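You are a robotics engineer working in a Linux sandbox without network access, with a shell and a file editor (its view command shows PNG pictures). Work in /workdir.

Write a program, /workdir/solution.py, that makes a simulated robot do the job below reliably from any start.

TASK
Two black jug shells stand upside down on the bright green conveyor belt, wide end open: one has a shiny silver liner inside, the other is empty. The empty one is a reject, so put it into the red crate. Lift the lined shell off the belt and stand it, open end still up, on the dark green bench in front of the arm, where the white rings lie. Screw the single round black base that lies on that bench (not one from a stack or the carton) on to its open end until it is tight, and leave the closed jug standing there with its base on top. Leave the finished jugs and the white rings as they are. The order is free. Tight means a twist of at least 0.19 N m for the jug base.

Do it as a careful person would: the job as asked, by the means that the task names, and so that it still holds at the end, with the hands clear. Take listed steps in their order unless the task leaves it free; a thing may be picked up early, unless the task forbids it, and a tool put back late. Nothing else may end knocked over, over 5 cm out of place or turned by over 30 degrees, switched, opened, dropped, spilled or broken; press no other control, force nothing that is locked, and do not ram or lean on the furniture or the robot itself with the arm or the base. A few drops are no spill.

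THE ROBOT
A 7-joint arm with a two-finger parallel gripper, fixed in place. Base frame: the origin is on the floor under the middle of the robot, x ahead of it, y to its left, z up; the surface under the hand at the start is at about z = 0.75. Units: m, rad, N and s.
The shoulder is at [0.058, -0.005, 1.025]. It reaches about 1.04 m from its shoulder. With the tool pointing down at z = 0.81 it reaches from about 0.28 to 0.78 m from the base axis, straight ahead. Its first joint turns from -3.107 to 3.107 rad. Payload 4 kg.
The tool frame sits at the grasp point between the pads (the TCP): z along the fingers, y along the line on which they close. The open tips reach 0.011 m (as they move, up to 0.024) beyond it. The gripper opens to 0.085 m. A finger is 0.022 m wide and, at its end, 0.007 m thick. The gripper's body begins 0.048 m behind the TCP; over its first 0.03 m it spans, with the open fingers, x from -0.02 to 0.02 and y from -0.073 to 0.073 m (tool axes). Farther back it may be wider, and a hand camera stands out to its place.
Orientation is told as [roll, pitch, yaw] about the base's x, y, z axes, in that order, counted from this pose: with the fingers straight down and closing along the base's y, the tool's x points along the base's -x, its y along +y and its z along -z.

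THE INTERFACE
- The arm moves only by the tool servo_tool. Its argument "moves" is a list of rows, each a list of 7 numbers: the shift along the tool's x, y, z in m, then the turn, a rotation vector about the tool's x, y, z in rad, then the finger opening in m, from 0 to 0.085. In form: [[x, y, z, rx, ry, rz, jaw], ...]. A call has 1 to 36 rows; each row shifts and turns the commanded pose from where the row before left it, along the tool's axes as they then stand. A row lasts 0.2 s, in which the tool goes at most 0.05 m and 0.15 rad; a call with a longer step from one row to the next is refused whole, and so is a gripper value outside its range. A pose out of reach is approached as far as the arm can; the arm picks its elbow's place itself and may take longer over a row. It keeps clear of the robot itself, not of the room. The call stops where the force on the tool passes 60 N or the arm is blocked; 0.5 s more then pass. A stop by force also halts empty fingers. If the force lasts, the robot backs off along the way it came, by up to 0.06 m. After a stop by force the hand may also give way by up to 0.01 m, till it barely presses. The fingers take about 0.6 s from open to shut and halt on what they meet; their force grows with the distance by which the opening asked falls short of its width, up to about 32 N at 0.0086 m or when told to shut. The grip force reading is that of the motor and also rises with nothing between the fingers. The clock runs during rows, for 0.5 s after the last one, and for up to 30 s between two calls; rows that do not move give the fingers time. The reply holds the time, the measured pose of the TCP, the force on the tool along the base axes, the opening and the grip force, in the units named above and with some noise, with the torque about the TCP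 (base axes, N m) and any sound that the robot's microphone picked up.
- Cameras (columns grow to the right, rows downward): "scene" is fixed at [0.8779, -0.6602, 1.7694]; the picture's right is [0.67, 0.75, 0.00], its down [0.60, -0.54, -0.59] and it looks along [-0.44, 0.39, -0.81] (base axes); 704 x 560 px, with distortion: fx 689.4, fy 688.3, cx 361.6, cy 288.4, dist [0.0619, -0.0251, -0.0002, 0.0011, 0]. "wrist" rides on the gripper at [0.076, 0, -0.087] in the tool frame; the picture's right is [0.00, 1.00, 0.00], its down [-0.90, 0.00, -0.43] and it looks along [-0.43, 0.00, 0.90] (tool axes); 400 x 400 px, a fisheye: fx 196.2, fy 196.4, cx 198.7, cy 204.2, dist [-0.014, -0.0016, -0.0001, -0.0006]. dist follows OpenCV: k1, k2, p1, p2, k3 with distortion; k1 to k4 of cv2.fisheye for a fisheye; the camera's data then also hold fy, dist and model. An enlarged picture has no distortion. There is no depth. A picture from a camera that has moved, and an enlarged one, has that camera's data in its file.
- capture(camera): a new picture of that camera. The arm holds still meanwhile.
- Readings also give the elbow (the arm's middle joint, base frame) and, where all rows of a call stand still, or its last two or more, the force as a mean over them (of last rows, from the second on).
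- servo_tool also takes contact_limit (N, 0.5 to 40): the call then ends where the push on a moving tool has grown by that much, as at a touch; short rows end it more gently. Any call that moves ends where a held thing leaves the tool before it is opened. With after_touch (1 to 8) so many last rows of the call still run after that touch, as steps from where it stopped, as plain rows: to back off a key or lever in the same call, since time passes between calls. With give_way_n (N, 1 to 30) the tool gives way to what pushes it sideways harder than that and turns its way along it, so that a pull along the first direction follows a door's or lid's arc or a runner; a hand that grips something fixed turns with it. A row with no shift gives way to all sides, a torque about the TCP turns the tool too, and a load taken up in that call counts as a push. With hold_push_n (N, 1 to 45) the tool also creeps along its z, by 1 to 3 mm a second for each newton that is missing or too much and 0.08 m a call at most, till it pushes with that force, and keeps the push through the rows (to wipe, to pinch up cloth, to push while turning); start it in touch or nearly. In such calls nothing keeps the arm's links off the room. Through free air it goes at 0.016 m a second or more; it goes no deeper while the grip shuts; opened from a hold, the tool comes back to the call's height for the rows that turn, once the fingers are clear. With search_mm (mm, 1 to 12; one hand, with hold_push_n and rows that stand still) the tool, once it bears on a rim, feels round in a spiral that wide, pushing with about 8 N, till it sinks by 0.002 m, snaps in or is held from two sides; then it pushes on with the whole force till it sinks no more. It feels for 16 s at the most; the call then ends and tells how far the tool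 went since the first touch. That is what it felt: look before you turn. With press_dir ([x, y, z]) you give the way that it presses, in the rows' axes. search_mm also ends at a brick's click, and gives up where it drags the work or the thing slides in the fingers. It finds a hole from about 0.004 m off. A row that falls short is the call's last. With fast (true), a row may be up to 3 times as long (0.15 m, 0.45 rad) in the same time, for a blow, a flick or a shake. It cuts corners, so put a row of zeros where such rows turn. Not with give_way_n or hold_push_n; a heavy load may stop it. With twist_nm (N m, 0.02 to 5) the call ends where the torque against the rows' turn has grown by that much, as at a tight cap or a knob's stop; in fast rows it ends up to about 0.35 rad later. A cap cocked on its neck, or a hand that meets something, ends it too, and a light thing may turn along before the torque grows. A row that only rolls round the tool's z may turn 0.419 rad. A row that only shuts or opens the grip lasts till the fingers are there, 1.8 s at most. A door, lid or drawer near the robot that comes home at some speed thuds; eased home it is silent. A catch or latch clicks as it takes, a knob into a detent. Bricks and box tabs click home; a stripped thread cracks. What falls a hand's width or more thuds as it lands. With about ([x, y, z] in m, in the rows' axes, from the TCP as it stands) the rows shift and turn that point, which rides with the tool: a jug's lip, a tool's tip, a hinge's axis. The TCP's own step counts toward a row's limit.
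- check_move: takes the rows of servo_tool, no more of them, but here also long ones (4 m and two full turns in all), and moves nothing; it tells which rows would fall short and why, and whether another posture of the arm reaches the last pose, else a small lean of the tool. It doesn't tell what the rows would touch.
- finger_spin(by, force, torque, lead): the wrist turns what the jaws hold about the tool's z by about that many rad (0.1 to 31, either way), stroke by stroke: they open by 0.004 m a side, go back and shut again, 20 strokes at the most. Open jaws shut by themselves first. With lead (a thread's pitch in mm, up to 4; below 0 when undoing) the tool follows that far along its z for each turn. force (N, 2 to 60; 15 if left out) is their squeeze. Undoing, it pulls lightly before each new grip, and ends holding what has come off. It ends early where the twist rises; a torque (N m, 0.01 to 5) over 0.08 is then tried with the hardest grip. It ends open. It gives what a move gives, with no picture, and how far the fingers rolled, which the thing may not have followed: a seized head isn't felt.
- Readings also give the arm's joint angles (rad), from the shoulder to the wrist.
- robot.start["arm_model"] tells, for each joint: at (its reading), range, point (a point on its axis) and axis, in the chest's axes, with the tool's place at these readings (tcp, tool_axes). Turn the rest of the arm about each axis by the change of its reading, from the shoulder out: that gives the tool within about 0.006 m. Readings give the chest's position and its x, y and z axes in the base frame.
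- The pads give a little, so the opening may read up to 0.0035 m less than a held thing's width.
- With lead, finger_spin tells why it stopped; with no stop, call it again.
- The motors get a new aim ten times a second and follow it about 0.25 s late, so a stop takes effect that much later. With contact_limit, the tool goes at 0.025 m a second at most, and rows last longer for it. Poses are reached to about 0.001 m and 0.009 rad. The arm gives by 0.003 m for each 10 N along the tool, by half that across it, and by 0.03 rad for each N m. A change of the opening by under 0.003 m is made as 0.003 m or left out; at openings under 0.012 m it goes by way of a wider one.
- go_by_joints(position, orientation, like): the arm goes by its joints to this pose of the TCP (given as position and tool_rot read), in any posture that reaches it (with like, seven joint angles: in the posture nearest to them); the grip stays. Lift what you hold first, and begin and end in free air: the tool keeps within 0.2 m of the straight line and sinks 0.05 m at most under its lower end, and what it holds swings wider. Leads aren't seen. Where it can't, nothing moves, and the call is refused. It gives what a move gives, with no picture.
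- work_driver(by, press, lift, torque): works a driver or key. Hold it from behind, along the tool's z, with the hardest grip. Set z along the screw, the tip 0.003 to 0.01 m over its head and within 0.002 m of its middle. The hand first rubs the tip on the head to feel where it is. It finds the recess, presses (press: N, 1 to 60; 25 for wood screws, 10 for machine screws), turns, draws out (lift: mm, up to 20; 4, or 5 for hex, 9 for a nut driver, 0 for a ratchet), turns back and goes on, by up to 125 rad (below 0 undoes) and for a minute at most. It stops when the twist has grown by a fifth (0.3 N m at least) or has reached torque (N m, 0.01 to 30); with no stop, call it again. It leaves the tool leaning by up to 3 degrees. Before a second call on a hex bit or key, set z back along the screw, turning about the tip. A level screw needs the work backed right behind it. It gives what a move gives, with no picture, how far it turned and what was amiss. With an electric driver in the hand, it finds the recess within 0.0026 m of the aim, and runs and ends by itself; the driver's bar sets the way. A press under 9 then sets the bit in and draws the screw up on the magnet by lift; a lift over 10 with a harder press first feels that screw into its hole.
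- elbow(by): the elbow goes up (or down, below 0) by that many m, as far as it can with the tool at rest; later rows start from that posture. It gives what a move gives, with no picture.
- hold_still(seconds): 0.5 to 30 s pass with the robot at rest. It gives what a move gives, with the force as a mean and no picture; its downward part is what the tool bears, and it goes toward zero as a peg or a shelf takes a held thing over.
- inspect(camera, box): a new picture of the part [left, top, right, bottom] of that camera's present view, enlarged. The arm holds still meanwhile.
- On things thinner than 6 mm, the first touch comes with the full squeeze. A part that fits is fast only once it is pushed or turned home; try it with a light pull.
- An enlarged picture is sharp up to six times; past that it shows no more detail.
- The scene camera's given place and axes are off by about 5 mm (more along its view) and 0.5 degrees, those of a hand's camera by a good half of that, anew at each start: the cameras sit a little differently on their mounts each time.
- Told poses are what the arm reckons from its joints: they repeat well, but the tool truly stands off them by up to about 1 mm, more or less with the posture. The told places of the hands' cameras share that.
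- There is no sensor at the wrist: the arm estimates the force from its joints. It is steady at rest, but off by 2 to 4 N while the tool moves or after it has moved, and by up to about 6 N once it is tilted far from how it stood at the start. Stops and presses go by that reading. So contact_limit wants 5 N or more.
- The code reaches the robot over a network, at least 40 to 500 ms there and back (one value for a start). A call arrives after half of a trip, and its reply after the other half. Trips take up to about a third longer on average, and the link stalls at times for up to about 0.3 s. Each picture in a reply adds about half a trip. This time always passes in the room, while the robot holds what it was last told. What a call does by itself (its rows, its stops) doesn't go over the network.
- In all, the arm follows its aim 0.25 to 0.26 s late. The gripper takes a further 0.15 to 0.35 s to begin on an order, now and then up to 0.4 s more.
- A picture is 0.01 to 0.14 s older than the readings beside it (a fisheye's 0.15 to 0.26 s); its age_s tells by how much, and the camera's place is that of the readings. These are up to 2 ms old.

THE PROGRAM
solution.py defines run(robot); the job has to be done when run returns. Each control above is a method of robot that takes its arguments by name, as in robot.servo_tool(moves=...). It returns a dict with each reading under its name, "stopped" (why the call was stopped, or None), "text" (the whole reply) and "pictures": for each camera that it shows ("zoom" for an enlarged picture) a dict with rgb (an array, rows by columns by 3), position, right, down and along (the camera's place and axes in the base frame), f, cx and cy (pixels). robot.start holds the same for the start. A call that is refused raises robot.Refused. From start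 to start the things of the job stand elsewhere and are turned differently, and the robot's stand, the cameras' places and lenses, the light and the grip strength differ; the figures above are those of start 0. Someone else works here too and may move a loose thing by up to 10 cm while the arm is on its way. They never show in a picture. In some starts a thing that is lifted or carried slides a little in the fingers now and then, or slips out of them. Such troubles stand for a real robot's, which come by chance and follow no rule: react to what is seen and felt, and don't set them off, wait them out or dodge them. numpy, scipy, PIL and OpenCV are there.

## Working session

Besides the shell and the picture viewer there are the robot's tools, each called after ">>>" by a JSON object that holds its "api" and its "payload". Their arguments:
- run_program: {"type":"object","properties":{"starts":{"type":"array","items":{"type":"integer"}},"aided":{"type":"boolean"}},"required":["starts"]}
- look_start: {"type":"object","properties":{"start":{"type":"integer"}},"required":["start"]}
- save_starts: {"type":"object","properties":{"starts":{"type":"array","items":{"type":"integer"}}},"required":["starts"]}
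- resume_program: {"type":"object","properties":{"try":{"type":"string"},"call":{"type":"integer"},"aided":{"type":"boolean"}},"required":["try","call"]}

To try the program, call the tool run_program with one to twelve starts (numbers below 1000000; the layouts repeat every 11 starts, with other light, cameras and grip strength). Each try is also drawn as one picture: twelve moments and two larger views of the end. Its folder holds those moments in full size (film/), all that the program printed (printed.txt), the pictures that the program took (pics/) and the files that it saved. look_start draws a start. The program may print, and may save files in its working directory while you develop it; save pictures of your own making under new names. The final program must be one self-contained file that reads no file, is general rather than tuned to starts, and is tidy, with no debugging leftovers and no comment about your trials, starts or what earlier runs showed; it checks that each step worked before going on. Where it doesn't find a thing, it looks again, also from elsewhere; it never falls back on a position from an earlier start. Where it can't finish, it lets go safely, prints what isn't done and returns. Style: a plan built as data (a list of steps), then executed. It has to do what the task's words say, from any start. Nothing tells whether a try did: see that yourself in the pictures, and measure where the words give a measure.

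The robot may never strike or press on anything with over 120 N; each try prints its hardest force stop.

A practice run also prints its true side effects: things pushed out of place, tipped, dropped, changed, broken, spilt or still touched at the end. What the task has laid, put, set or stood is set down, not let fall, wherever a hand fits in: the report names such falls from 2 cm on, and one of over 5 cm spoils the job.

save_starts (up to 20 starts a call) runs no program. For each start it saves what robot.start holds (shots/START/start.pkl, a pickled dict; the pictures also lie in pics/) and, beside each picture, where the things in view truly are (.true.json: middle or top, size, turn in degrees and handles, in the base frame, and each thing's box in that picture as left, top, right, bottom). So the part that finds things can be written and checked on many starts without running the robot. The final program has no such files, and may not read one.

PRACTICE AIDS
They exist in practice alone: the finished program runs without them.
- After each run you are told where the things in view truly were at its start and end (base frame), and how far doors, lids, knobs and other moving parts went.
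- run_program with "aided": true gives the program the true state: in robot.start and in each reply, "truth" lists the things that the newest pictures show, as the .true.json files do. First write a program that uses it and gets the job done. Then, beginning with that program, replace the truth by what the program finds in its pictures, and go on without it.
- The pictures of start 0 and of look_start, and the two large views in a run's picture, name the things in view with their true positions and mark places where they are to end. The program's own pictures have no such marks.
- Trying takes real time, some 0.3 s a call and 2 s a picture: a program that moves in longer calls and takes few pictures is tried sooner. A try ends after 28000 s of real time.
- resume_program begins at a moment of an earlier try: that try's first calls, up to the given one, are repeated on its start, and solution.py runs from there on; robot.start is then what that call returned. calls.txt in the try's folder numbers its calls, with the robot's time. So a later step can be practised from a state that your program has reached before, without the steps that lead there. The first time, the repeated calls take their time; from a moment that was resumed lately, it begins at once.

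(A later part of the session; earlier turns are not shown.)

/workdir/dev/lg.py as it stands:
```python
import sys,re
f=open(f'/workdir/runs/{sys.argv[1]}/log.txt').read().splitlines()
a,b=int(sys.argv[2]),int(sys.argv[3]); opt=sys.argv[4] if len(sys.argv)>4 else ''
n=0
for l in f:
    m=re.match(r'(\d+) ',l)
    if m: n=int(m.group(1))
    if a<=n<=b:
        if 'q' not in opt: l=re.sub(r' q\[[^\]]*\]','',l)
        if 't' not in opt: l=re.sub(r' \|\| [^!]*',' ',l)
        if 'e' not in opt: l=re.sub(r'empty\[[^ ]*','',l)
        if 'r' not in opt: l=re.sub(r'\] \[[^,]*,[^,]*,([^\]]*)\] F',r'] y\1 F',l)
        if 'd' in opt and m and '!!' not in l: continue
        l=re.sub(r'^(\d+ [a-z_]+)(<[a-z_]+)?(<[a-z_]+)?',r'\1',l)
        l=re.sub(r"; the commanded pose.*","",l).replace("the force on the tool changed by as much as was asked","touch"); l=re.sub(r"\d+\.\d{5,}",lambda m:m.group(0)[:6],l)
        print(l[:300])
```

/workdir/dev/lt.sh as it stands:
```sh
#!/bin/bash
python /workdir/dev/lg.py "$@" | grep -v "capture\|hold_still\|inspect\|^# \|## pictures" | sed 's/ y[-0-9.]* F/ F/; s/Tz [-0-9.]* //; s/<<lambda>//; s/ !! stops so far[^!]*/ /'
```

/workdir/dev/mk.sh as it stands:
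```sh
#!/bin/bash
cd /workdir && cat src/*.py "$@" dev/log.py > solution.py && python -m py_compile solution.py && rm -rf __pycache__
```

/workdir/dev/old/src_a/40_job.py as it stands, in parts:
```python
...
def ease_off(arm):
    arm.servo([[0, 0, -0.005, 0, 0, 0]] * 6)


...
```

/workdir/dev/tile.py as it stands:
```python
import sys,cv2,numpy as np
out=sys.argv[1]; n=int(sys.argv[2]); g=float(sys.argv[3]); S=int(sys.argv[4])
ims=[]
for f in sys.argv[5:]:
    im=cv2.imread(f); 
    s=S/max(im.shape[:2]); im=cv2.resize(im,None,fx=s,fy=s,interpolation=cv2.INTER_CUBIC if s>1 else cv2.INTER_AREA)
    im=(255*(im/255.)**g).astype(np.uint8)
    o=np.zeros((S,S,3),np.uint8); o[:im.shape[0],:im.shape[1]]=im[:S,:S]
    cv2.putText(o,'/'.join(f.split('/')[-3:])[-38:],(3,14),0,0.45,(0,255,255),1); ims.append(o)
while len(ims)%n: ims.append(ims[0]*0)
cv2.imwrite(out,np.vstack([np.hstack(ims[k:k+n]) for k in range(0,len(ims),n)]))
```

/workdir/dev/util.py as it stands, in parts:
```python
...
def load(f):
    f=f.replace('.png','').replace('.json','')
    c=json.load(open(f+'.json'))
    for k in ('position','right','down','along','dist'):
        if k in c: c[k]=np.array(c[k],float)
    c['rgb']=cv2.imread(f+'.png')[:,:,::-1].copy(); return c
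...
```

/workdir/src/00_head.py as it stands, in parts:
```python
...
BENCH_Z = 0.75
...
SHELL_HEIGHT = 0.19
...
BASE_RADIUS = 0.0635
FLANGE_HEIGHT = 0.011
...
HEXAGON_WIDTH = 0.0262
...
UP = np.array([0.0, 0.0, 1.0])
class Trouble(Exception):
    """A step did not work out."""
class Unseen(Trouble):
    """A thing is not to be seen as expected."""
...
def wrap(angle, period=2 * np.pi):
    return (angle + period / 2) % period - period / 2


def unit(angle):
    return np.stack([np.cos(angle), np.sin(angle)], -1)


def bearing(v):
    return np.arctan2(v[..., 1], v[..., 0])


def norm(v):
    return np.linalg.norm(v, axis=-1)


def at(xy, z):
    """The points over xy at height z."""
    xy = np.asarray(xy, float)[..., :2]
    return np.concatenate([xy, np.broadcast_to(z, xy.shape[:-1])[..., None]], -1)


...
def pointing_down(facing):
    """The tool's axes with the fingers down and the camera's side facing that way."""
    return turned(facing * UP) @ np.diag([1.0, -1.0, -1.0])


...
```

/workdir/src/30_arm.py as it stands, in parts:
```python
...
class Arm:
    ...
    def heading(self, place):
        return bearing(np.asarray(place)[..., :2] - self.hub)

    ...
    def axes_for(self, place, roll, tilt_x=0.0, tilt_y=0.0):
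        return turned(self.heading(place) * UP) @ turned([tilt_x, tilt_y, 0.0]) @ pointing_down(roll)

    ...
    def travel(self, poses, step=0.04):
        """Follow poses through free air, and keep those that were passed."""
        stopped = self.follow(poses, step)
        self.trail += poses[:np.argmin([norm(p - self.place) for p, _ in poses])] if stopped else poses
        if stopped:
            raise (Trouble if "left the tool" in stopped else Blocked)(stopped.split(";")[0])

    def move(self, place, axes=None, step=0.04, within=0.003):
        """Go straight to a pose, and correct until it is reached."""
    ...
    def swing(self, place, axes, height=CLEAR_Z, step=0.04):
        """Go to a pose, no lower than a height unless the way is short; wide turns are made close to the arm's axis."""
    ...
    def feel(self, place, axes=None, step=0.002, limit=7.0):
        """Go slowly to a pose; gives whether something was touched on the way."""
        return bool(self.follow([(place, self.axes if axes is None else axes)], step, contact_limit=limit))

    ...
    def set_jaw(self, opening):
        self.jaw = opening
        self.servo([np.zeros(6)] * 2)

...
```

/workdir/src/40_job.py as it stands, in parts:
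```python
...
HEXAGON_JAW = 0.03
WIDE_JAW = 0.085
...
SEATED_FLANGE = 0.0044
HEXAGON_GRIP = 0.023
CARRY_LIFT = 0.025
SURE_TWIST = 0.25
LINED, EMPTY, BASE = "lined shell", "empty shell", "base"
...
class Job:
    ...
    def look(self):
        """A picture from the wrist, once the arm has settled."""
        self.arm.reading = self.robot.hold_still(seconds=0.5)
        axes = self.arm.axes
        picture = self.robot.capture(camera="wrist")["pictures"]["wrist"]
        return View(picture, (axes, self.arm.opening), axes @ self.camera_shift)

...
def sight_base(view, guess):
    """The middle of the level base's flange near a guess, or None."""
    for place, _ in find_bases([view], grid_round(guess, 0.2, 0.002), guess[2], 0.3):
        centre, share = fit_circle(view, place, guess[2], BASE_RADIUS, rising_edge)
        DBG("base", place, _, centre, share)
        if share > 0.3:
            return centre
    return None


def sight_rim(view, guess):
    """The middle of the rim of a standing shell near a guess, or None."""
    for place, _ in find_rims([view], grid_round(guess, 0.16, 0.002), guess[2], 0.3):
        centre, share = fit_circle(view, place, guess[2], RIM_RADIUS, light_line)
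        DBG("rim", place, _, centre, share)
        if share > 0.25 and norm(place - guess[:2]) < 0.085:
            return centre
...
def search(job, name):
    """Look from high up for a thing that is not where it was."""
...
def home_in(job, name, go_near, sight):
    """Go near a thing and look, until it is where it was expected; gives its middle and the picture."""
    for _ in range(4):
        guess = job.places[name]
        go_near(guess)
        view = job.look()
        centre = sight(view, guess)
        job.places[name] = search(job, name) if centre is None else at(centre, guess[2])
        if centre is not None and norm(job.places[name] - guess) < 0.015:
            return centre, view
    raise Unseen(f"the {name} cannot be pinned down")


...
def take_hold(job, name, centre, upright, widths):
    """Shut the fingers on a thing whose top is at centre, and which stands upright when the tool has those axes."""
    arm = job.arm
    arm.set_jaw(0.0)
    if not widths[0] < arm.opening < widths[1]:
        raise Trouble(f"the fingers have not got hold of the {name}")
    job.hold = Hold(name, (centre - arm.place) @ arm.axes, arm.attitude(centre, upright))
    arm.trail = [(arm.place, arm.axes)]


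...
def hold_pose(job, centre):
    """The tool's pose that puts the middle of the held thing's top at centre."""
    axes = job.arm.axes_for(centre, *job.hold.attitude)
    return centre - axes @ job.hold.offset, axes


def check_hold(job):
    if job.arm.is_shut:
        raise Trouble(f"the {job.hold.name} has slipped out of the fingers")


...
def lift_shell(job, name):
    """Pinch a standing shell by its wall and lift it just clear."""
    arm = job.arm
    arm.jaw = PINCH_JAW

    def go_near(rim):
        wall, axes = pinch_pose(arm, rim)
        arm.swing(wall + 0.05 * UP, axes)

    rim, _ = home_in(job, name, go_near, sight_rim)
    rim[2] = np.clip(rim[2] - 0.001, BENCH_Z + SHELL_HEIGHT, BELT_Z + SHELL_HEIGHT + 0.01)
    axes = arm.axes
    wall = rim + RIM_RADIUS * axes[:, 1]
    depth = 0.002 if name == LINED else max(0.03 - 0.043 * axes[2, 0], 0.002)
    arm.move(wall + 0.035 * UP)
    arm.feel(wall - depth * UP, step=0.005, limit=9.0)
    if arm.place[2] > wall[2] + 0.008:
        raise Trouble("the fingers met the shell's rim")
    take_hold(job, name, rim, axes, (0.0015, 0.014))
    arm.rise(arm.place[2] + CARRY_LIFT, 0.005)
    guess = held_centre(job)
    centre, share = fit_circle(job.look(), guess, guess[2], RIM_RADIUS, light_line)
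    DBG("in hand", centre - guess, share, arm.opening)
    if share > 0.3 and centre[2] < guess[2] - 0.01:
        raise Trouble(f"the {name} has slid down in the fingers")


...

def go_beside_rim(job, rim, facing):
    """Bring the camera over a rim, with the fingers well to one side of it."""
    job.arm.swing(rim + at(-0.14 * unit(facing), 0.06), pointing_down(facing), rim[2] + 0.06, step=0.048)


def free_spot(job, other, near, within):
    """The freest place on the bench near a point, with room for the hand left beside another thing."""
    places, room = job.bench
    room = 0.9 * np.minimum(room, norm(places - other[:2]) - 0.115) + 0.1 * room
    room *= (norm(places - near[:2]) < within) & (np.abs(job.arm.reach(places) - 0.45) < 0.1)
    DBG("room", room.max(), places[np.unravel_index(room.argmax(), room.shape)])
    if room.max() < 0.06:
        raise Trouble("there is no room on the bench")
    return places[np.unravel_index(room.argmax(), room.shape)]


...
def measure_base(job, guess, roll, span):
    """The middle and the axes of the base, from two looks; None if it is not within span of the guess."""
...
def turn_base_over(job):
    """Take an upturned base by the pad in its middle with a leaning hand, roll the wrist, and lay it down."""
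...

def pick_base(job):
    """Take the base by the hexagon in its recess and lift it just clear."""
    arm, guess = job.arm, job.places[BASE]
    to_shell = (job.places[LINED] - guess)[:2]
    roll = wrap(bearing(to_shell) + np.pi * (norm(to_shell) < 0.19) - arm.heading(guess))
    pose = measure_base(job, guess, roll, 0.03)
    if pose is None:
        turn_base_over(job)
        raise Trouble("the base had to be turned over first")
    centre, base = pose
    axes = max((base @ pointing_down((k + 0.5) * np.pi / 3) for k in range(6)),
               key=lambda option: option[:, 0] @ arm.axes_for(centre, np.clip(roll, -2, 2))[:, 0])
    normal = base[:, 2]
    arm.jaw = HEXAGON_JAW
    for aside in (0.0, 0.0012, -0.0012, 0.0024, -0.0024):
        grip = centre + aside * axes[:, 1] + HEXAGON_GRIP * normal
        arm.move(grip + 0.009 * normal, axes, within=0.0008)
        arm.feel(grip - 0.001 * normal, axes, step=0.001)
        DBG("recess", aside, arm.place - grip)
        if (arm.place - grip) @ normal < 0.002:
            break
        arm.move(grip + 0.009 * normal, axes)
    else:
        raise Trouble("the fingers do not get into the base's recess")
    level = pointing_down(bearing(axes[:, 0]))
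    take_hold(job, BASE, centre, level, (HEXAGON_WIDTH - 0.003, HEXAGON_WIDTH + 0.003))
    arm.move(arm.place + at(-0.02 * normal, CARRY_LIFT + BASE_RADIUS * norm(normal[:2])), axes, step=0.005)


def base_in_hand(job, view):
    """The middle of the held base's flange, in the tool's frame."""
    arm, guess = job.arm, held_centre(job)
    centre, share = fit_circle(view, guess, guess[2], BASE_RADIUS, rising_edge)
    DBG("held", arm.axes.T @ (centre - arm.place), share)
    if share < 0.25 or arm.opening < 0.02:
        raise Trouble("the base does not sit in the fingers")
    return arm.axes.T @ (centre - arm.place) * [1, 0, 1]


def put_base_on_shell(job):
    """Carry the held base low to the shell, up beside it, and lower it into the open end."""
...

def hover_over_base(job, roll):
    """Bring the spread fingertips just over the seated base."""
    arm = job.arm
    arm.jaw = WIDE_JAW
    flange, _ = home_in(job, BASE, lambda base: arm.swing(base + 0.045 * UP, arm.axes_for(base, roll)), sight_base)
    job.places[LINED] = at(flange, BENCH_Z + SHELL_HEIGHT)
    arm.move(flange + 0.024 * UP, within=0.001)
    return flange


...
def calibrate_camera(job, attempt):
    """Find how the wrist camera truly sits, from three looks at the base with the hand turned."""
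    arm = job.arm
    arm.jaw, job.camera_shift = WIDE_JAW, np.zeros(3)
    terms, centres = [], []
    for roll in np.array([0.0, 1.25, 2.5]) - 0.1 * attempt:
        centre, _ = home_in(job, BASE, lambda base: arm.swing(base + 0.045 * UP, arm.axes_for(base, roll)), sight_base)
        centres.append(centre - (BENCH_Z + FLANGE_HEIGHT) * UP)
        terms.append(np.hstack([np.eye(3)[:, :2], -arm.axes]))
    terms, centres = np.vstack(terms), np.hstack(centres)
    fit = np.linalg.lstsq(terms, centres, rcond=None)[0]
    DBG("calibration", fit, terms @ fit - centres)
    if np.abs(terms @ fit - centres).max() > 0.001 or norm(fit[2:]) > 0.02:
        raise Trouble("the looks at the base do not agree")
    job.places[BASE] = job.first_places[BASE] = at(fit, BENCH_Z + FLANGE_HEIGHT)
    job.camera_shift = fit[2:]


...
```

>>> {"api": "resume_program", "payload": {"try": "026_start114", "call": 180}}

```text
start 114: the program ran to its end; ended at 346 s after 2 calls; force stops 0; side effects: none; picture: runs/029_start114/film.png
truly, at the start (base frame, m): empty jug shell middle [0.725, 0.136, 0.848], turned -90.0 degrees; reject crate middle [0.392, 0.277, 0.82], turned 84.0 degrees; jug shell middle [0.72, -0.065, 0.848], turned 60.0 degrees; near bench top [0.408, -0.2, 0.75], turned -90.0 degrees
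truly, at the end (base frame, m): empty jug shell middle [0.725, 0.136, 0.848], turned -90.0 degrees; reject crate middle [0.392, 0.277, 0.82], turned 84.0 degrees; jug shell middle [0.445, -0.196, 0.845], turned -35.0 degrees; near bench top [0.408, -0.2, 0.75], turned -90.0 degrees; jug base middle [0.364, -0.492, 0.758], turned -58.0 degrees; pressure screw middle [0.364, -0.492, 0.758], turned to 0.0 degrees (shut 0.0, open 900.0); jug shell's liner middle [0.459, -0.206, 0.852], turned 167.0 degrees; jug stopper middle [0.405, -0.593, 0.786], turned -90.0 degrees; jug stopper middle [0.433, -0.629, 0.8], turned -90.0 degrees; silicone seal ring middle [0.341, -0.115, 0.752], turned -90.0 degrees; jug stopper middle [0.478, -0.623, 0.786], turned -60.0 degrees; vacuum jug middle [0.668, -0.359, 0.855], turned -31.0 degrees; jug stopper middle [0.342, -0.642, 0.786], turned 0.0 degrees; vacuum jug's liner middle [0.682, -0.368, 0.847], turned 68.0 degrees; silicone seal ring middle [0.682, -0.368, 0.925], turned 68.0 degrees; jug base middle [0.682, -0.368, 0.761], turned -31.0 degrees
truly, parts that move: pressure screw turns from 0 (shut) to 900 (open) degrees: 0 at the start, 0 to 0 on the way, 0 at the end
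```

```bash
cd /workdir && dev/lt.sh 026_start114 123 129; dev/lt.sh 026_start114 152 158; grep "## measured\|## search" runs/026_start114/log.txt; cat runs/026_start114/calls.txt | sed -n '95,104p' | cut -c1-200; python - <<'E'
import glob,re
for d in sorted(glob.glob('/workdir/runs/02[16]_start*')):
    out=[];on=False
    for l in open(d+'/log.txt'):
        if 'take_hold<pick_base' in l: on=True; t0=float(re.search(r' t([0-9.]+) ',l).group(1)); out.append('|')
        m=re.search(r' t([0-9.]+) \[[^,]*,[^,]*,([0-9.]+)\].* o ([-0-9.]+) ([-0-9.]+)',l)
        if on and m:
            o=float(m.group(3))
            if o>0.029: on=False; continue
            out.append(f"{o*1000:.1f}"+(f"(t{float(m.group(1))-t0:.0f},z{float(m.group(2)):.2f})" if o<0.02 else ''))
            if o<0.02: on=False
    print(d[-3:],' '.join(out))
E
```

```text
123 feel [11,7.0] t235.7 [0.3697,-0.3191,0.7836] F[-1.3,0.3,1.1] o 0.0296 0.3
## recess 0.0 [0.0002, -0.0004, -0.0007]
124 set_jaw [2] t237.2 [0.3697,-0.3191,0.7838] F[-1.7,0.0,0.5] o 0.0268 29.8
125 move [6] t239.3 [0.3688,-0.319,0.8083] F[-1.1,-2.4,-1.1] o 0.0268 29.4
126 move [2] t240.4 [0.3408,-0.3544,0.8084] F[-3.4,0.5,0.1] o 0.0268 29.7
127 swing [26] t246.4 [0.3401,-0.3548,0.8081] F[-1.6,-1.2,-0.2] o 0.0268 29.9
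128 swing [7] t248.2 [0.377,-0.3353,1.0006] F[-1.9,-1.5,0.1] o 0.0 23.8 !! heard: thud !! stopped in row 6: the held thing left the tool
152 feel [11,7.0] t293.8 [0.3395,-0.3534,0.7834] F[-2.6,0.4,1.3] o 0.0296 0.0
## recess 0.0 [0.0004, 0.0004, -0.0006]
153 set_jaw [2] t295.4 [0.3395,-0.3535,0.7836] F[-2.1,-0.8,2.3] o 0.0268 30.0
154 move [6] t297.4 [0.3396,-0.3535,0.808] F[-2.5,-0.3,-1.2] o 0.0268 30.0
155 move [1] t298.4 [0.3396,-0.3534,0.808] F[-2.6,-0.3,-1.3] o 0.0268 30.0
156 swing [7] t300.6 [0.3396,-0.3539,0.808] F[-1.7,0.3,-1.0] o 0.0268 29.7
157 swing [7] t302.0 [0.3381,-0.353,0.9529] F[-2.0,0.2,-0.5] o 0.0 24.3 !! stopped in row 4: the held thing left the tool
## measured [0.3487, -0.4009, 0.7613] 0.197 0.8189
## measured [0.4642, -0.2008, 0.9206] 31.7733 0.2136
## search base [array([ 0.36264912, -0.37466954])]
## measured [0.3638, -0.3728, 0.7609] 1.018 0.8307
## measured [0.4645, -0.2019, 0.9194] 33.3937 0.1977
## search base [array([ 0.36914696, -0.32186034])]
## measured [0.3695, -0.3187, 0.7613] 1.2752 0.7758
## measured [0.4643, -0.1999, 0.9207] 33.4041 0.1708
## search base [array([ 0.33840464, -0.35632301])]
## measured [0.3391, -0.3538, 0.761] 0.6116 0.8354
## measured [0.4639, -0.2011, 0.9198] 29.8988 0.206
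## search base [array([ 0.34373378, -0.36266627])]
## measured [0.3455, -0.361, 0.761] 0.6195 0.8193
## measured [0.4603, -0.2062, 0.9448] 0.6167 0.7871
## measured [0.464, -0.2106, 0.9421] 0.0872 0.8407
## measured [0.47, -0.2145, 0.9415] 0.219 0.8659
## measured [0.4699, -0.2143, 0.9415] 1.1697 0.839
95 185.4 s servo_tool
96 187.3 s servo_tool
97 188.4 s servo_tool
98 190.0 s servo_tool
99 192.6 s servo_tool
100 193.9 s hold_still
101 194.3 s capture
102 194.7 s capture
103 196.9 s servo_tool
104 198.9 s servo_tool
101 | 26.8 26.8 26.8 26.8 26.8 26.8 26.8
102 | 27.3 27.3 27.3 27.3 27.3 27.3 27.3
103 | 27.3 27.3 27.3 0.0(t4,z0.81) | 27.3 27.3 27.3 27.3 27.3 27.3 27.3
104 | 27.2 27.2 27.2 27.2 27.2 27.2 27.2
105 | 27.6 27.6 27.6 27.6 27.6 27.6 27.2
106 | 27.2 27.2 27.2 27.2 26.8 26.8 26.8
107 | 27.3 27.3 27.3 27.3 27.3 0.0(t10,z0.99)
108 | 26.9 26.9 26.9 26.9 26.9 0.0(t9,z0.98) | 27.2 27.2 27.2 27.2 27.2
109 | 27.3 27.3 27.3 27.3 26.9 26.9 0.0(t11,z0.97)
110 | 26.8 26.8 26.8 26.8 26.8 26.8 27.2 27.2 27.2 26.8 26.8
111 | 27.2 27.2 27.2 27.2 27.2 27.2 27.2
112 | 27.1 27.1 27.1 27.1 27.1 27.1 27.1 27.1 27.1 27.1 27.1
113 | 27.3 27.3 27.3 27.3 27.3 27.3 27.3 27.3
114 | 27.2 27.2 27.2 0.0(t5,z0.81) | 27.2 27.2 27.2 27.2 12.8(t7,z1.00) | 26.8 26.8 26.8 26.8 0.0(t11,z1.00) | 26.8 26.8 26.8 26.8 0.0(t7,z0.95) | 27.2 27.2 27.2 27.2 27.2 27.2 27.2 27.2
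115 | 27.2 27.2 27.2 27.2 0.0(t7,z1.00) | 26.8 0.0(t2,z0.81) | 27.2 27.2 27.2 0.0(t3,z0.81) | 26.8 26.8 26.8 26.8 26.8 26.8 26.8 26.8
116 | 27.2 27.2 27.2 27.2 27.2 27.2 27.2 26.9
117 | 27.2 27.2 27.2 27.2 27.2 27.2 27.2 27.2
118 | 27.3 27.3 27.3 27.3 27.3 27.3 27.3 27.3
119 | 27.6 27.6 27.6 27.6 27.6 27.6 27.3 27.3
120 | 26.9 26.9 26.9 26.9 0.0(t7,z1.00) | 26.9 26.9 26.9 26.9 26.9 26.9 26.9 26.9
121 | 27.2 0.0(t2,z0.81) | 27.2 27.2 27.2 0.0(t5,z0.81) | 27.2 27.2 27.2 27.2 27.2 27.2 0.0(t10,z0.99) | 27.2 27.2 27.2 27.2 27.2 27.2 27.2 27.2
122 | 27.3 27.3 26.7 26.7 27.3 27.3 27.3 27.3
123 | 27.4 27.4 27.4 27.4 27.4 27.4 27.4 27.4
124 | 27.3 27.3 27.3 27.3 27.3 27.3 27.3 0.0(t10,z0.98) | 27.3 27.3 27.3 27.3 0.0(t8,z0.98) | 27.3 27.3 3.1(t4,z1.01) | 27.3 17.2(t2,z0.81) | 27.3 27.3 27.3 26.8 26.8 26.8 8.3(t9,z0.99) | 27.3 27.3 27.3 27.3 27.3 27.3 27.3 27.3
```

```bash
cd /workdir && rm -rf dev/old/src_b && cp -r src dev/old/src_b && python - <<'E'
import re
p='src/40_job.py'; s=open(p).read()
a=s.index('def go_beside_rim'); b=s.index('def free_spot')
s=s[:a]+s[b:]
a=s.index('def pick_base'); b=s.index('def hover_over_base')
s=s[:a]+'''def pick_base(job):
    """Sight the shell's rim unless the base covers it, and take the base by the hexagon in its recess."""
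    arm, guess = job.arm, job.places[BASE]
    to_shell = (job.places[LINED] - guess)[:2]
    roll = np.clip(wrap(bearing(to_shell) + np.pi * (0.08 < norm(to_shell) < 0.19) - arm.heading(guess)), -2, 2)
    if guess[2] < BENCH_Z + SHELL_HEIGHT / 2:
        look_down_on(job, LINED, roll, sight_rim)
    pose = measure_base(job, guess, roll, 0.03)
    if pose is None:
        turn_base_over(job)
        raise Trouble("the base had to be turned over first")
    (centre, base), level = pose, arm.axes_for(pose[0], roll)
    axes = max((base @ pointing_down((k + 0.5) * np.pi / 3) for k in range(6)), key=lambda a: a[:, 0] @ level[:, 0])
    normal = base[:, 2]
    arm.jaw = HEXAGON_JAW
    for aside in (0.0, 0.0012, -0.0012, 0.0024, -0.0024):
        grip = centre + aside * axes[:, 1] + HEXAGON_GRIP * normal
        arm.move(grip + 0.009 * normal, axes, within=0.0008)
        arm.feel(grip - 0.001 * normal, axes, step=0.001)
        DBG("recess", aside, arm.place - grip)
        if (arm.place - grip) @ normal < 0.002:
            break
        arm.move(grip + 0.009 * normal, axes)
    else:
        raise Trouble("the fingers do not get into the base's recess")
    take_hold(job, BASE, centre, level, (HEXAGON_WIDTH - 0.003, HEXAGON_WIDTH + 0.003))
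    job.hold = job.hold._replace(offset=job.hold.offset * [1, 0, 1])


def lower_into_shell(job):
    """Lower the held base on to the shell, feeling round for the opening; gives whether it went in."""
    arm = job.arm
    seat, axes = hold_pose(job, job.places[LINED] + SEATED_FLANGE * UP)
    for aside in 0.002 * np.array([[0, 0], [1, 0], [-1, 0], [0, 1], [0, -1], [0, 0]]):
        arm.move(at(arm.place, seat[2] + OVER_SEAT), axes, within=0.005)
        arm.move(seat + at(aside, OVER_SEAT), axes, within=0.001)
        arm.feel(seat + at(aside, -0.006), axes)
        DBG("seated", arm.place - seat)
        check_hold(job)
        if abs(arm.place[2] - seat[2]) < 0.003:
            return True
    return False


def put_base_on_shell(job):
    """Carry the base up beside the shell and over it in one move, as the hold is shallow, and set it in."""
    arm, rim = job.arm, job.places[LINED]

    def uncover(rim):
        place, axes = hold_pose(job, rim + (SEATED_FLANGE + OVER_SEAT) * UP)
        arm.move(place - 0.04 * axes[:, 0], axes)

    over, axes = hold_pose(job, rim + (SEATED_FLANGE + OVER_SEAT) * UP)
    from_bench = arm.place[2] < rim[2]
    if from_bench:
        beside = over + at(0.165 * unit(bearing(arm.place - rim)), 0.025)
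        arm.travel([(beside, axes), (over, axes)], 0.048)
    if not from_bench or sight_rim(job.look(), rim) is not None or not lower_into_shell(job):
        arm.travel([(arm.place + (OVER_SEAT + BASE_RADIUS * norm(arm.axes[:2, 2])) * UP, arm.axes)], 0.01)
        home_in(job, LINED, uncover, sight_rim)
        lower_into_shell(job)
    job.hold = None
    arm.set_jaw(HEXAGON_JAW + 0.001)
    arm.ease_off()


'''+s[b:]
s=s.replace('''    arm = job.arm
    arm.jaw = WIDE_JAW
    flange, _ = home_in(job, BASE, lambda base: arm.swing(base + 0.045 * UP, arm.axes_for(base, roll)), sight_base)
    job.places[LINED] = at(flange, BENCH_Z + SHELL_HEIGHT)
    arm.move(flange + 0.024 * UP, within=0.001)''','''    flange = look_down_on(job, BASE, roll, sight_base)
    job.places[LINED] = at(flange, BENCH_Z + SHELL_HEIGHT)
    job.arm.move(flange + 0.024 * UP, within=0.001)''')
s=s.replace('''    arm.jaw, job.camera_shift = WIDE_JAW, np.zeros(3)
''','''    job.camera_shift = np.zeros(3)
''')
s=s.replace('''        centre, _ = home_in(job, BASE, lambda base: arm.swing(base + 0.045 * UP, arm.axes_for(base, roll)), sight_base)
        centres.append(centre - (BENCH_Z + FLANGE_HEIGHT) * UP)''','''        centres.append(look_down_on(job, BASE, roll, sight_base) - (BENCH_Z + FLANGE_HEIGHT) * UP)''')
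s=s.replace('''gives its middle and the picture."""''','''gives its middle."""''')
s=s.replace('''        view = job.look()
        centre = sight(view, guess)
''','''        centre = sight(job.look(), guess)
''')
s=s.replace('''            return centre, view
    raise Unseen(f"the {name} cannot be pinned down")
''','''            return centre
    raise Unseen(f"the {name} cannot be pinned down")


def look_down_on(job, name, roll, sight):
    """The middle of a thing, seen with the open hand close over it."""
    arm = job.arm
    arm.jaw = WIDE_JAW
    return home_in(job, name, lambda place: arm.swing(place + 0.045 * UP, arm.axes_for(place, roll)), sight)
''')
s=s.replace("rim, _ = home_in(job, name, go_near, sight_rim)","rim = home_in(job, name, go_near, sight_rim)")
s=s.replace("HEXAGON_GRIP = 0.023\n","OVER_SEAT = 0.014\nHEXAGON_GRIP = 0.023\n")
s=s.replace('''        arm.move(at(arm.place, seat[2] + OVER_SEAT), axes, within=0.005)
''','')
open(p,'w').write(s)
E
grep -n "home_in(" src/40_job.py; dev/mk.sh
```

```text
110:def home_in(job, name, go_near, sight):
126:    return home_in(job, name, lambda place: arm.swing(place + 0.045 * UP, arm.axes_for(place, roll)), sight)
195:    rim = home_in(job, name, go_near, sight_rim)
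372:        home_in(job, LINED, uncover, sight_rim)
476:    home_in(job, LINED, lambda rim: arm.move(at(rim - CAMERA_OUT * arm.axes[:, 0], CLEAR_Z)), sight_rim)
```

>>> {"api": "run_program", "payload": {"starts": [101,107,114,115,121,124]}}

```text
start 101: the program ran to its end; ended at 363 s after 220 calls; force stops 0; side effects: none; picture: runs/030_start101/film.png
truly, at the start (base frame, m): empty jug shell middle [0.725, 0.136, 0.848], turned -90.0 degrees; reject crate middle [0.346, 0.302, 0.82], turned 89.0 degrees; jug shell middle [0.72, -0.065, 0.848], turned 60.0 degrees; near bench top [0.408, -0.2, 0.75], turned -90.0 degrees; silicone seal ring middle [0.31, 0.031, 0.752], turned -70.0 degrees; silicone seal ring middle [0.503, -0.018, 0.752], turned -50.0 degrees
truly, at the end (base frame, m): empty jug shell middle [0.335, 0.315, 0.849], turned -53.0 degrees; reject crate middle [0.346, 0.302, 0.82], turned 89.0 degrees; jug shell middle [0.457, -0.189, 0.845], turned -86.0 degrees; jug base middle [0.458, -0.205, 0.938], turned -150.0 degrees; pressure screw middle [0.458, -0.205, 0.938], turned to 1.0 degrees (shut 0.0, open 900.0); silicone seal ring middle [0.503, -0.018, 0.752], turned -50.0 degrees
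truly, parts that move: pressure screw turns from 0 (shut) to 900 (open) degrees: 0 at the start, 0 to 1 on the way, 1 at the end
Trying to set the base on the lined shell: stopped in row 5: the held thing left the tool
Trying to set the base on the lined shell: stopped in row 4: the held thing left the tool

start 107: the program ran to its end; ended at 305 s after 159 calls; force stops 0; side effects: none; picture: runs/030_start107/film.png
truly, at the start (base frame, m): empty jug shell middle [0.644, -0.381, 0.848], turned -135.0 degrees; reject crate middle [0.536, -0.013, 0.82], turned -132.0 degrees; jug shell middle [0.498, -0.52, 0.848], turned 15.0 degrees; near bench top [0.182, -0.395, 0.75], turned -135.0 degrees; silicone seal ring middle [0.195, -0.287, 0.752], turned -135.0 degrees; silicone seal ring middle [0.277, -0.162, 0.752], turned -115.0 degrees; silicone seal ring middle [0.378, -0.333, 0.752], turned -95.0 degrees
truly, at the end (base frame, m): empty jug shell middle [0.542, 0.005, 0.849], turned -99.0 degrees; reject crate middle [0.536, -0.013, 0.82], turned -132.0 degrees; jug shell middle [0.239, -0.407, 0.846], turned -135.0 degrees; jug base middle [0.227, -0.418, 0.939], turned 172.0 degrees; pressure screw middle [0.227, -0.418, 0.938], turned to 0.0 degrees (shut 0.0, open 900.0); silicone seal ring middle [0.277, -0.162, 0.752], turned -115.0 degrees
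truly, parts that move: pressure screw turns from 0 (shut) to 900 (open) degrees: 0 at the start, 0 to 0 on the way, 0 at the end

start 114: the program ran to its end; ended at 350 s after 187 calls; force stops 0; side effects: none; picture: runs/030_start114/film.png
truly, at the start (base frame, m): empty jug shell middle [0.725, 0.136, 0.848], turned -90.0 degrees; reject crate middle [0.392, 0.277, 0.82], turned 84.0 degrees; jug shell middle [0.72, -0.065, 0.848], turned 60.0 degrees; near bench top [0.408, -0.2, 0.75], turned -90.0 degrees
truly, at the end (base frame, m): empty jug shell middle [0.383, 0.296, 0.849], turned -59.0 degrees; reject crate middle [0.392, 0.277, 0.82], turned 83.0 degrees; jug shell middle [0.468, -0.199, 0.845], turned -100.0 degrees; near bench top [0.408, -0.2, 0.75], turned -90.0 degrees; jug base middle [0.465, -0.215, 0.938], turned -104.0 degrees; pressure screw middle [0.465, -0.215, 0.938], turned to 0.6 degrees (shut 0.0, open 900.0); silicone seal ring middle [0.503, -0.018, 0.752], turned -50.0 degrees
truly, parts that move: pressure screw turns from 0 (shut) to 900 (open) degrees: 0 at the start, 0 to 0.7 on the way, 0.6 at the end
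Trying to set the base on the lined shell: stopped in row 4: the held thing left the tool

start 115: the program ran to its end; ended at 393 s after 240 calls; force stops 0; side effects: base was dropped, not set down; picture: runs/030_start115/film.png
truly, at the start (base frame, m): empty jug shell middle [0.678, -0.335, 0.848], turned -39.0 degrees; reject crate middle [0.586, 0.031, 0.82], turned 47.0 degrees; jug shell middle [0.534, -0.484, 0.848], turned 15.0 degrees; near bench top [0.218, -0.359, 0.75], turned -135.0 degrees; jug base middle [0.034, -0.458, 0.758], turned -135.0 degrees; pressure screw middle [0.034, -0.458, 0.758], turned to 0.0 degrees (shut 0.0, open 900.0); silicone seal ring middle [0.23, -0.252, 0.752], turned -135.0 degrees; silicone seal ring middle [0.293, -0.672, 0.925], turned 23.0 degrees; jug stopper middle [-0.062, -0.635, 0.786], turned -135.0 degrees; vacuum jug middle [0.289, -0.656, 0.855], turned -76.0 degrees; jug stopper middle [-0.068, -0.68, 0.8], turned -135.0 degrees; vacuum jug's liner middle [0.293, -0.672, 0.847], turned 23.0 degrees; silicone seal ring middle [0.188, -0.774, 0.925], turned 60.0 degrees
truly, at the end (base frame, m): empty jug shell middle [0.573, 0.032, 0.849], turned -6.0 degrees; reject crate middle [0.586, 0.031, 0.82], turned 47.0 degrees; jug shell middle [0.264, -0.39, 0.845], turned -134.0 degrees; near bench top [0.218, -0.359, 0.75], turned -135.0 degrees; jug base middle [0.252, -0.402, 0.938], turned -137.0 degrees; pressure screw middle [0.252, -0.402, 0.938], turned to 0.4 degrees (shut 0.0, open 900.0); silicone seal ring middle [0.313, -0.126, 0.752], turned -115.0 degrees
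truly, parts that move: pressure screw turns from 0 (shut) to 900 (open) degrees: 0 at the start, 0 to 0.4 on the way, 0.4 at the end
Trying to set the base on the lined shell: stopped in row 6: the held thing left the tool
Trying to set the base on the lined shell: stopped in row 5: the held thing left the tool
Trying to set the base on the lined shell: stopped in row 7: the held thing left the tool

start 121: the program ran to its end; ended at 286 s after 151 calls; force stops 0; side effects: none; picture: runs/030_start121/film.png
truly, at the start (base frame, m): empty jug shell middle [0.68, -0.346, 0.848], turned -135.0 degrees; reject crate middle [0.537, 0.018, 0.82], turned -142.0 degrees; jug shell middle [0.534, -0.484, 0.848], turned 15.0 degrees; near bench top [0.218, -0.359, 0.75], turned -135.0 degrees; silicone seal ring middle [0.23, -0.252, 0.752], turned -135.0 degrees; silicone seal ring middle [0.313, -0.126, 0.752], turned -115.0 degrees; silicone seal ring middle [0.414, -0.297, 0.752], turned -95.0 degrees; jug shell's liner middle [0.549, -0.48, 0.855], turned -145.0 degrees
truly, at the end (base frame, m): empty jug shell middle [0.543, 0.038, 0.849], turned -98.0 degrees; reject crate middle [0.537, 0.018, 0.82], turned -142.0 degrees; jug shell middle [0.266, -0.394, 0.845], turned -131.0 degrees; near bench top [0.218, -0.359, 0.75], turned -135.0 degrees; jug base middle [0.255, -0.406, 0.938], turned 173.0 degrees; pressure screw middle [0.255, -0.406, 0.938], turned to 0.1 degrees (shut 0.0, open 900.0); silicone seal ring middle [0.313, -0.126, 0.752], turned -115.0 degrees; silicone seal ring middle [0.414, -0.297, 0.752], turned -95.0 degrees
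truly, parts that move: pressure screw turns from 0 (shut) to 900 (open) degrees: 0 at the start, 0 to 0.1 on the way, 0.1 at the end

start 124: the program ran to its end; ended at 262 s after 150 calls; force stops 0; side effects: none; picture: runs/030_start124/film.png
truly, at the start (base frame, m): empty jug shell middle [0.675, 0.236, 0.848], turned -90.0 degrees; reject crate middle [0.305, 0.45, 0.82], turned 90.0 degrees; jug shell middle [0.67, 0.035, 0.848], turned 60.0 degrees; near bench top [0.358, -0.1, 0.75], turned -90.0 degrees; silicone seal ring middle [0.26, 0.131, 0.752], turned -70.0 degrees; silicone seal ring middle [0.453, 0.082, 0.752], turned -50.0 degrees; silicone seal ring middle [0.29, -0.015, 0.752], turned -90.0 degrees; jug shell's liner middle [0.678, 0.048, 0.855], turned -100.0 degrees
truly, at the end (base frame, m): empty jug shell middle [0.297, 0.465, 0.849], turned -56.0 degrees; reject crate middle [0.305, 0.45, 0.82], turned 90.0 degrees; jug shell middle [0.415, -0.096, 0.845], turned -79.0 degrees; jug base middle [0.418, -0.111, 0.938], turned -137.0 degrees; pressure screw middle [0.418, -0.111, 0.938], turned to 0.6 degrees (shut 0.0, open 900.0); silicone seal ring middle [0.453, 0.082, 0.752], turned -50.0 degrees
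truly, parts that move: pressure screw turns from 0 (shut) to 900 (open) degrees: 0 at the start, 0 to 0.6 on the way, 0.6 at the end
```

```bash
cd /workdir; for s in 101 107 114 115 121 124; do echo == $s; grep -E "^[0-9]+ [a-z_<]*(take_hold<pick_base|put_base_on_shell|lower_into_shell|uncover)|## seated" runs/030_start$s/log.txt | grep -v capture | sed 's/<[a-z_<]* / /; s/ Tz.* o / o /; s/ q\[[^]]*\]//; s/stopped in //; s/: the held thing.*/ LEFT/; s/; the comm.*//; s/ !! stops so far.*//' | cut -c1-150; done
```

```text
== 101
62 set_jaw [2] t110.4 [0.3484,-0.3994,0.7838] [0.002,-0.005,-1.607] F[-2.6,-0.8,2.4] o 0.0272 18.8
63 put_base_on_shell [9] t111.8 [0.371,-0.3564,0.9594] [0.005,0.0,-1.607] F[-1.6,-1.5,-1.4] o 0.0 16.3 !! row 5 LEFT
92 set_jaw [2] t159.4 [0.3609,-0.3681,0.7839] [0.002,-0.002,-1.573] F[-1.2,-1.3,2.5] o 0.0268 19.4
93 put_base_on_shell [9] t160.7 [0.3709,-0.3514,0.9371] [-0.003,0.002,-1.623] F[-1.3,-1.4,-1.7] o 0.0 15.6 !! row 4 LEFT
123 set_jaw [2] t204.9 [0.3639,-0.3591,0.7839] [0.0,-0.005,1.519] F[-0.7,-1.2,-1.1] o 0.0272 19.9
124 put_base_on_shell [9] t207.3 [0.4537,-0.2005,0.9806] [-0.002,0.004,1.449] F[-2.5,-0.4,-1.8] o 0.0272 19.8
125 look hold_still[0.5] t208.4 [0.4536,-0.201,0.9808] [-0.002,0.002,1.449] F[-2.5,-0.5,-1.9] o 0.0272 19.3
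127 move [1] t209.5 [0.4537,-0.2012,0.9808] [-0.002,0.002,1.449] F[-2.5,-0.6,-2.0] o 0.0272 19.5
128 feel [10,7.0] t212.1 [0.4542,-0.2015,0.9672] [-0.002,0.002,1.449] F[-1.0,-0.5,-0.5] o 0.0272 20.0 !! row 10: the force on the tool changed by as m
## seated [0.0001, -0.0003, -0.0]
129 set_jaw [2] t213.7 [0.4543,-0.2007,0.9672] [-0.002,0.002,1.449] F[0.0,-0.8,-0.7] o 0.0312 0.1
130 ease_off [6] t215.5 [0.4539,-0.2006,0.9975] [-0.002,0.002,1.449] F[-1.0,0.4,-0.8] o 0.0312 0.1
== 107
65 set_jaw [2] t126.8 [-0.0003,-0.4934,0.7839] [0.0,0.004,-2.349] F[-0.7,-0.6,1.5] o 0.0273 19.8
66 put_base_on_shell [9] t129.5 [0.2298,-0.4179,0.9795] [-0.005,-0.007,-2.335] F[-0.1,-1.7,-0.4] o 0.0273 19.6
67 look hold_still[0.5] t130.9 [0.2296,-0.4177,0.9791] [-0.004,-0.003,-2.334] F[0.4,-0.9,-0.5] o 0.0273 20.4
69 move [1] t132.7 [0.228,-0.4165,0.9808] [-0.004,-0.003,-2.334] F[-0.2,-0.4,-1.1] o 0.0273 19.2
70 feel [10,7.0] t135.6 [0.228,-0.4175,0.9679] [0.0,0.005,-2.325] F[-0.4,-0.6,-0.1] o 0.0273 19.6 !! row 10: the force on the tool changed by as much 
## seated [-0.0002, -0.0007, 0.0006]
71 set_jaw [2] t137.6 [0.2281,-0.4168,0.9677] [0.0,0.005,-2.325] F[0.8,1.0,0.0] o 0.0296 0.0
72 ease_off [6] t139.8 [0.2279,-0.4163,0.9985] [0.0,0.003,-2.325] F[0.9,-0.5,-0.9] o 0.0296 0.1
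== 114
66 set_jaw [2] t130.3 [0.3473,-0.4007,0.7835] [-0.002,-0.003,-1.594] F[-2.8,-1.4,3.4] o 0.0272 29.9
67 put_base_on_shell [9] t131.8 [0.3651,-0.3687,0.9152] [0.0,-0.004,-1.611] F[-2.4,-0.4,-1.8] o 0.0 24.0 !! row 4 LEFT
96 set_jaw [2] t187.4 [0.3251,-0.3806,0.7838] [0.002,-0.002,-2.732] F[-3.0,-0.5,4.2] o 0.0268 29.9
97 put_base_on_shell [11] t190.5 [0.458,-0.2044,0.9805] [0.002,-0.003,-1.73] F[-1.2,-0.4,0.2] o 0.0268 29.6
98 look hold_still[0.5] t192.0 [0.4583,-0.2041,0.9806] [0.003,-0.002,-1.73] F[-1.2,0.0,0.6] o 0.0268 29.2
100 move [1] t193.5 [0.4594,-0.2038,0.9814] [0.003,-0.002,-1.73] F[-1.1,0.0,-0.5] o 0.0268 29.1
101 feel [10,7.0] t196.3 [0.4588,-0.2037,0.9671] [0.002,0.003,-1.73] F[-3.9,-1.0,-0.9] o 0.0268 29.7 !! row 10: the force on the tool changed by as mu
## seated [-0.0004, 0.0005, -0.0003]
102 set_jaw [2] t198.1 [0.4592,-0.2044,0.9672] [0.002,0.003,-1.73] F[-3.2,-0.7,-0.8] o 0.0308 0.1
103 ease_off [6] t200.1 [0.4594,-0.2048,0.9972] [0.002,0.003,-1.73] F[-1.5,-0.2,-0.3] o 0.0308 0.0
== 115
59 set_jaw [2] t102.9 [0.0348,-0.459,0.7842] [0.0,0.0,-2.368] F[0.0,1.7,5.3] o 0.0272 32.8
60 put_base_on_shell [9] t104.8 [0.1234,-0.4356,1.0008] [-0.003,-0.002,-2.369] F[-0.1,0.8,-1.4] o 0.0 25.2 !! heard: thud !! row 6 LEFT
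89 set_jaw [2] t150.8 [0.0885,-0.4382,0.7845] [0.005,0.003,-0.258] F[-1.8,0.6,4.4] o 0.0272 32.7
90 put_base_on_shell [11] t152.2 [0.09,-0.4373,0.9113] [-0.005,0.002,0.262] F[-0.9,0.5,-3.2] o 0.0 24.3 !! row 5 LEFT
119 set_jaw [2] t193.6 [0.0918,-0.4387,0.7842] [-0.002,-0.003,0.049] F[-1.5,-0.1,2.9] o 0.0272 32.8
120 put_base_on_shell [9] t195.6 [0.1606,-0.4205,0.9941] [0.002,0.0,0.651] F[-1.5,0.2,-1.5] o 0.0 23.8 !! heard: thud !! row 7 LEFT
149 set_jaw [2] t236.8 [0.0938,-0.4473,0.7843] [0.0,0.004,0.616] F[-1.2,2.9,4.8] o 0.0268 31.8
150 put_base_on_shell [9] t239.3 [0.2511,-0.3979,0.981] [0.003,-0.004,0.672] F[-2.2,2.0,-1.2] o 0.0268 31.8
151 look hold_still[0.5] t240.6 [0.2508,-0.3981,0.9813] [0.002,-0.005,0.672] F[-0.9,1.8,-1.0] o 0.0268 32.0
153 move [1] t241.8 [0.2522,-0.3993,0.9818] [-0.004,0.002,0.674] F[-2.3,-0.2,-1.9] o 0.0268 31.5
154 feel [10,7.0] t244.6 [0.2514,-0.3992,0.9677] [-0.002,0.002,0.665] F[-0.6,1.3,-0.4] o 0.0268 31.6 !! row 10: the force on the tool changed by as mu
## seated [-0.0003, -0.0003, -0.0007]
155 set_jaw [2] t245.9 [0.2514,-0.3992,0.9677] [-0.002,0.002,0.665] F[-1.9,1.4,-0.8] o 0.0308 0.0
156 ease_off [6] t247.8 [0.2516,-0.3984,0.9976] [-0.002,0.002,0.665] F[-1.2,1.9,-3.7] o 0.0308 0.0
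== 121
60 set_jaw [2] t117.4 [0.0354,-0.459,0.784] [-0.002,-0.002,-2.381] F[-1.9,-0.1,2.4] o 0.0272 27.5
61 put_base_on_shell [9] t120.0 [0.2536,-0.3974,0.9797] [0.0,-0.003,-2.365] F[0.6,-0.8,-0.7] o 0.0272 27.8
62 look hold_still[0.5] t121.4 [0.2532,-0.3975,0.9798] [0.0,-0.002,-2.363] F[0.2,-0.6,-1.0] o 0.0272 27.4
64 move [1] t123.0 [0.2528,-0.3987,0.982] [0.0,-0.002,-2.374] F[-0.7,-0.4,1.0] o 0.0272 27.6
65 feel [11,7.0] t126.0 [0.2526,-0.3988,0.9674] [0.0,-0.002,-2.363] F[-1.0,0.3,1.2] o 0.0272 28.0 !! row 11: the force on the tool changed by as much 
## seated [-0.0001, 0.0002, -0.0001]
66 set_jaw [2] t127.6 [0.2526,-0.3988,0.9674] [0.0,-0.002,-2.363] F[-0.7,0.3,1.0] o 0.0313 0.1
67 ease_off [6] t129.7 [0.2522,-0.3989,0.9976] [0.0,-0.002,-2.363] F[-0.3,-0.1,-0.4] o 0.0313 0.0
== 124
59 set_jaw [2] t112.6 [0.2974,-0.3012,0.784] [0.002,0.002,-1.6] F[-2.0,-0.1,0.1] o 0.0273 22.3
60 put_base_on_shell [9] t115.1 [0.4089,-0.1019,0.9804] [0.0,0.0,-1.461] F[-1.5,-1.3,-1.1] o 0.0273 21.6
61 look hold_still[0.5] t116.3 [0.4085,-0.1019,0.9804] [0.0,0.002,-1.461] F[-1.7,0.1,-2.1] o 0.0273 21.8
63 move [1] t117.5 [0.408,-0.1031,0.9817] [0.0,0.002,-1.461] F[-1.1,-1.1,-1.6] o 0.0273 22.1
64 feel [11,7.0] t120.1 [0.4086,-0.1031,0.9676] [-0.004,-0.005,-1.452] F[-1.7,-0.8,0.9] o 0.0273 22.3 !! row 10: the force on the tool changed by as m
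## seated [0.0004, -0.0005, 0.0003]
65 set_jaw [2] t121.4 [0.4087,-0.1031,0.9677] [-0.004,-0.005,-1.452] F[-1.2,-0.5,0.8] o 0.0312 0.1
66 ease_off [6] t123.2 [0.408,-0.1028,0.998] [-0.004,-0.005,-1.452] F[-0.5,0.0,-0.3] o 0.0312 0.0
```

```bash
cd /workdir && python - <<'E'
import json,glob
seen=set()
for f in sorted(glob.glob('shots/*/pics/*.true.json')):
    T=json.load(open(f)); T=T if isinstance(T,list) else T.get('things',T)
    for t in T:
        k=(t['name'],round(t.get('centre',t.get('top',[0,0,0]))[2],3))
        if t['name'] in('jug base','pressure screw','jug shell',"jug shell's liner") and k not in seen:
            seen.add(k); print(t)
E
ls runs | head -30 | tr '\n' ' '; ls runs/*/pics/*zoom.png | wc -l; ls runs/00*/pics/*zoom.png | head -40 | tr '\n' ' '
```

```text
{'name': 'jug shell', 'centre': [0.534, -0.484, 0.848], 'size': [0.161, 0.129, 0.19], 'yaw': 15.0, 'tilt': 0, 'foot_top_z': [0.753, 0.943], 'handles': [[0.461, -0.504, 0.815]], 'box': [246, 395, 348, 519]}
{'name': 'jug base', 'centre': [0.298, -0.3, 0.758], 'size': [0.129, 0.123, 0.017], 'yaw': -90.0, 'tilt': 0, 'foot_top_z': [0.75, 0.767], 'box': [128, 263, 207, 324]}
{'name': 'pressure screw', 'centre': [0.298, -0.3, 0.758], 'moves': 'turns', 'axis': [0.0, 0.0, -1.0], 'pivot': [0.298, -0.3, 0.75], 'now': 0.0, 'shut_open': [0.0, 900.0], 'box': [158, 284, 178, 301]}
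{'name': 'jug base', 'centre': [0.632, -0.268, 0.761], 'size': [0.129, 0.123, 0.017], 'yaw': -31.0, 'tilt': 180, 'foot_top_z': [0.753, 0.77], 'box': [180, 465, 214, 520]}
{'name': "jug shell's liner", 'centre': [0.549, -0.48, 0.855], 'size': [0.1, 0.1, 0.151], 'yaw': -145.0, 'tilt': 180, 'foot_top_z': [0.78, 0.931], 'box': [306, 418, 390, 485]}
002_start2 003_start2 004_start2 005_start2 006_start2 007_start2 011_start12 011_start15 011_start20 011_start25 011_start6 011_start7 012_start2 012_start6 013_start2 014_start2 015_start0 015_start1 015_start3 015_start6 016_start0 016_start1 016_start4 016_start6 017_start6 018_start0 018_start10 018_start5 018_start6 018_start8 90
runs/003_start2/pics/002_zoom.png runs/003_start2/pics/004_zoom.png runs/003_start2/pics/006_zoom.png runs/003_start2/pics/009_zoom.png runs/003_start2/pics/013_zoom.png runs/003_start2/pics/016_zoom.png runs/003_start2/pics/021_zoom.png runs/003_start2/pics/025_zoom.png runs/003_start2/pics/028_zoom.png runs/004_start2/pics/018_zoom.png runs/004_start2/pics/042_zoom.png runs/004_start2/pics/048_zoom.png runs/004_start2/pics/056_zoom.png runs/004_start2/pics/062_zoom.png runs/004_start2/pics/069_zoom.png runs/005_start2/pics/071_zoom.png runs/005_start2/pics/083_zoom.png runs/005_start2/pics/110_zoom.png runs/006_start2/pics/072_zoom.png runs/006_start2/pics/091_zoom.png runs/006_start2/pics/143_zoom.png runs/007_start2/pics/164_zoom.png runs/007_start2/pics/172_zoom.png 
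```

```bash
cd /workdir && python dev/tile.py dev/t.png 5 0.55 300 runs/003_start2/pics/*zoom.png runs/004_start2/pics/*zoom.png; grep "## calibration" runs/030_start124/log.txt; dev/lt.sh 030_start124 44 59 | cut -c1-130
```

```text
## calibration [0.2982, -0.301, 0.0017, 0.002, 0.0007] [0.0, 0.0001, 0.0002, 0.0, -0.0001, -0.0, -0.0, 0.0, -0.0002]
44 move [5] t84.0 [0.3745,-0.0521,1.0181] F[-0.9,-1.0,-0.8] o 0.0239 0.1
45 move<home_in [3] t85.2 [0.4707,-0.061,1.0194] F[-2.0,0.1,-0.5] o 0.0239 0.0
## rim [0.4082, -0.103] 0.7767 [0.4078, -0.102, 0.9389] 0.9278
48 swing<home_in [34] t94.9 [0.4075,-0.1017,0.9847] F[-1.0,-1.7,1.0] o 0.0853 0.1
## rim [0.4078, -0.1] 0.6116 [0.4082, -0.1024, 0.9383] 0.6611
51 swing [12] t99.5 [0.2972,-0.3019,0.8262] F[-1.3,-1.7,-0.4] o 0.0853 0.0
54 swing [11] t103.8 [0.2988,-0.3004,0.8253] F[-1.7,-1.2,0.3] o 0.0853 0.1
## measured [0.2985, -0.301, 0.7611] 0.8589 0.7947
57 move [8] t108.3 [0.2981,-0.3011,0.7931] F[-0.5,-0.4,-1.0] o 0.0299 0.1
58 feel [11,7.0] t111.1 [0.2978,-0.3017,0.7837] F[-1.1,-1.1,1.1] o 0.0299 0.1
## recess 0.0 [-0.0007, -0.0007, -0.0004]
59 set_jaw [2] t112.6 [0.2974,-0.3012,0.784] F[-2.0,-0.1,0.1] o 0.0273 22.3
```

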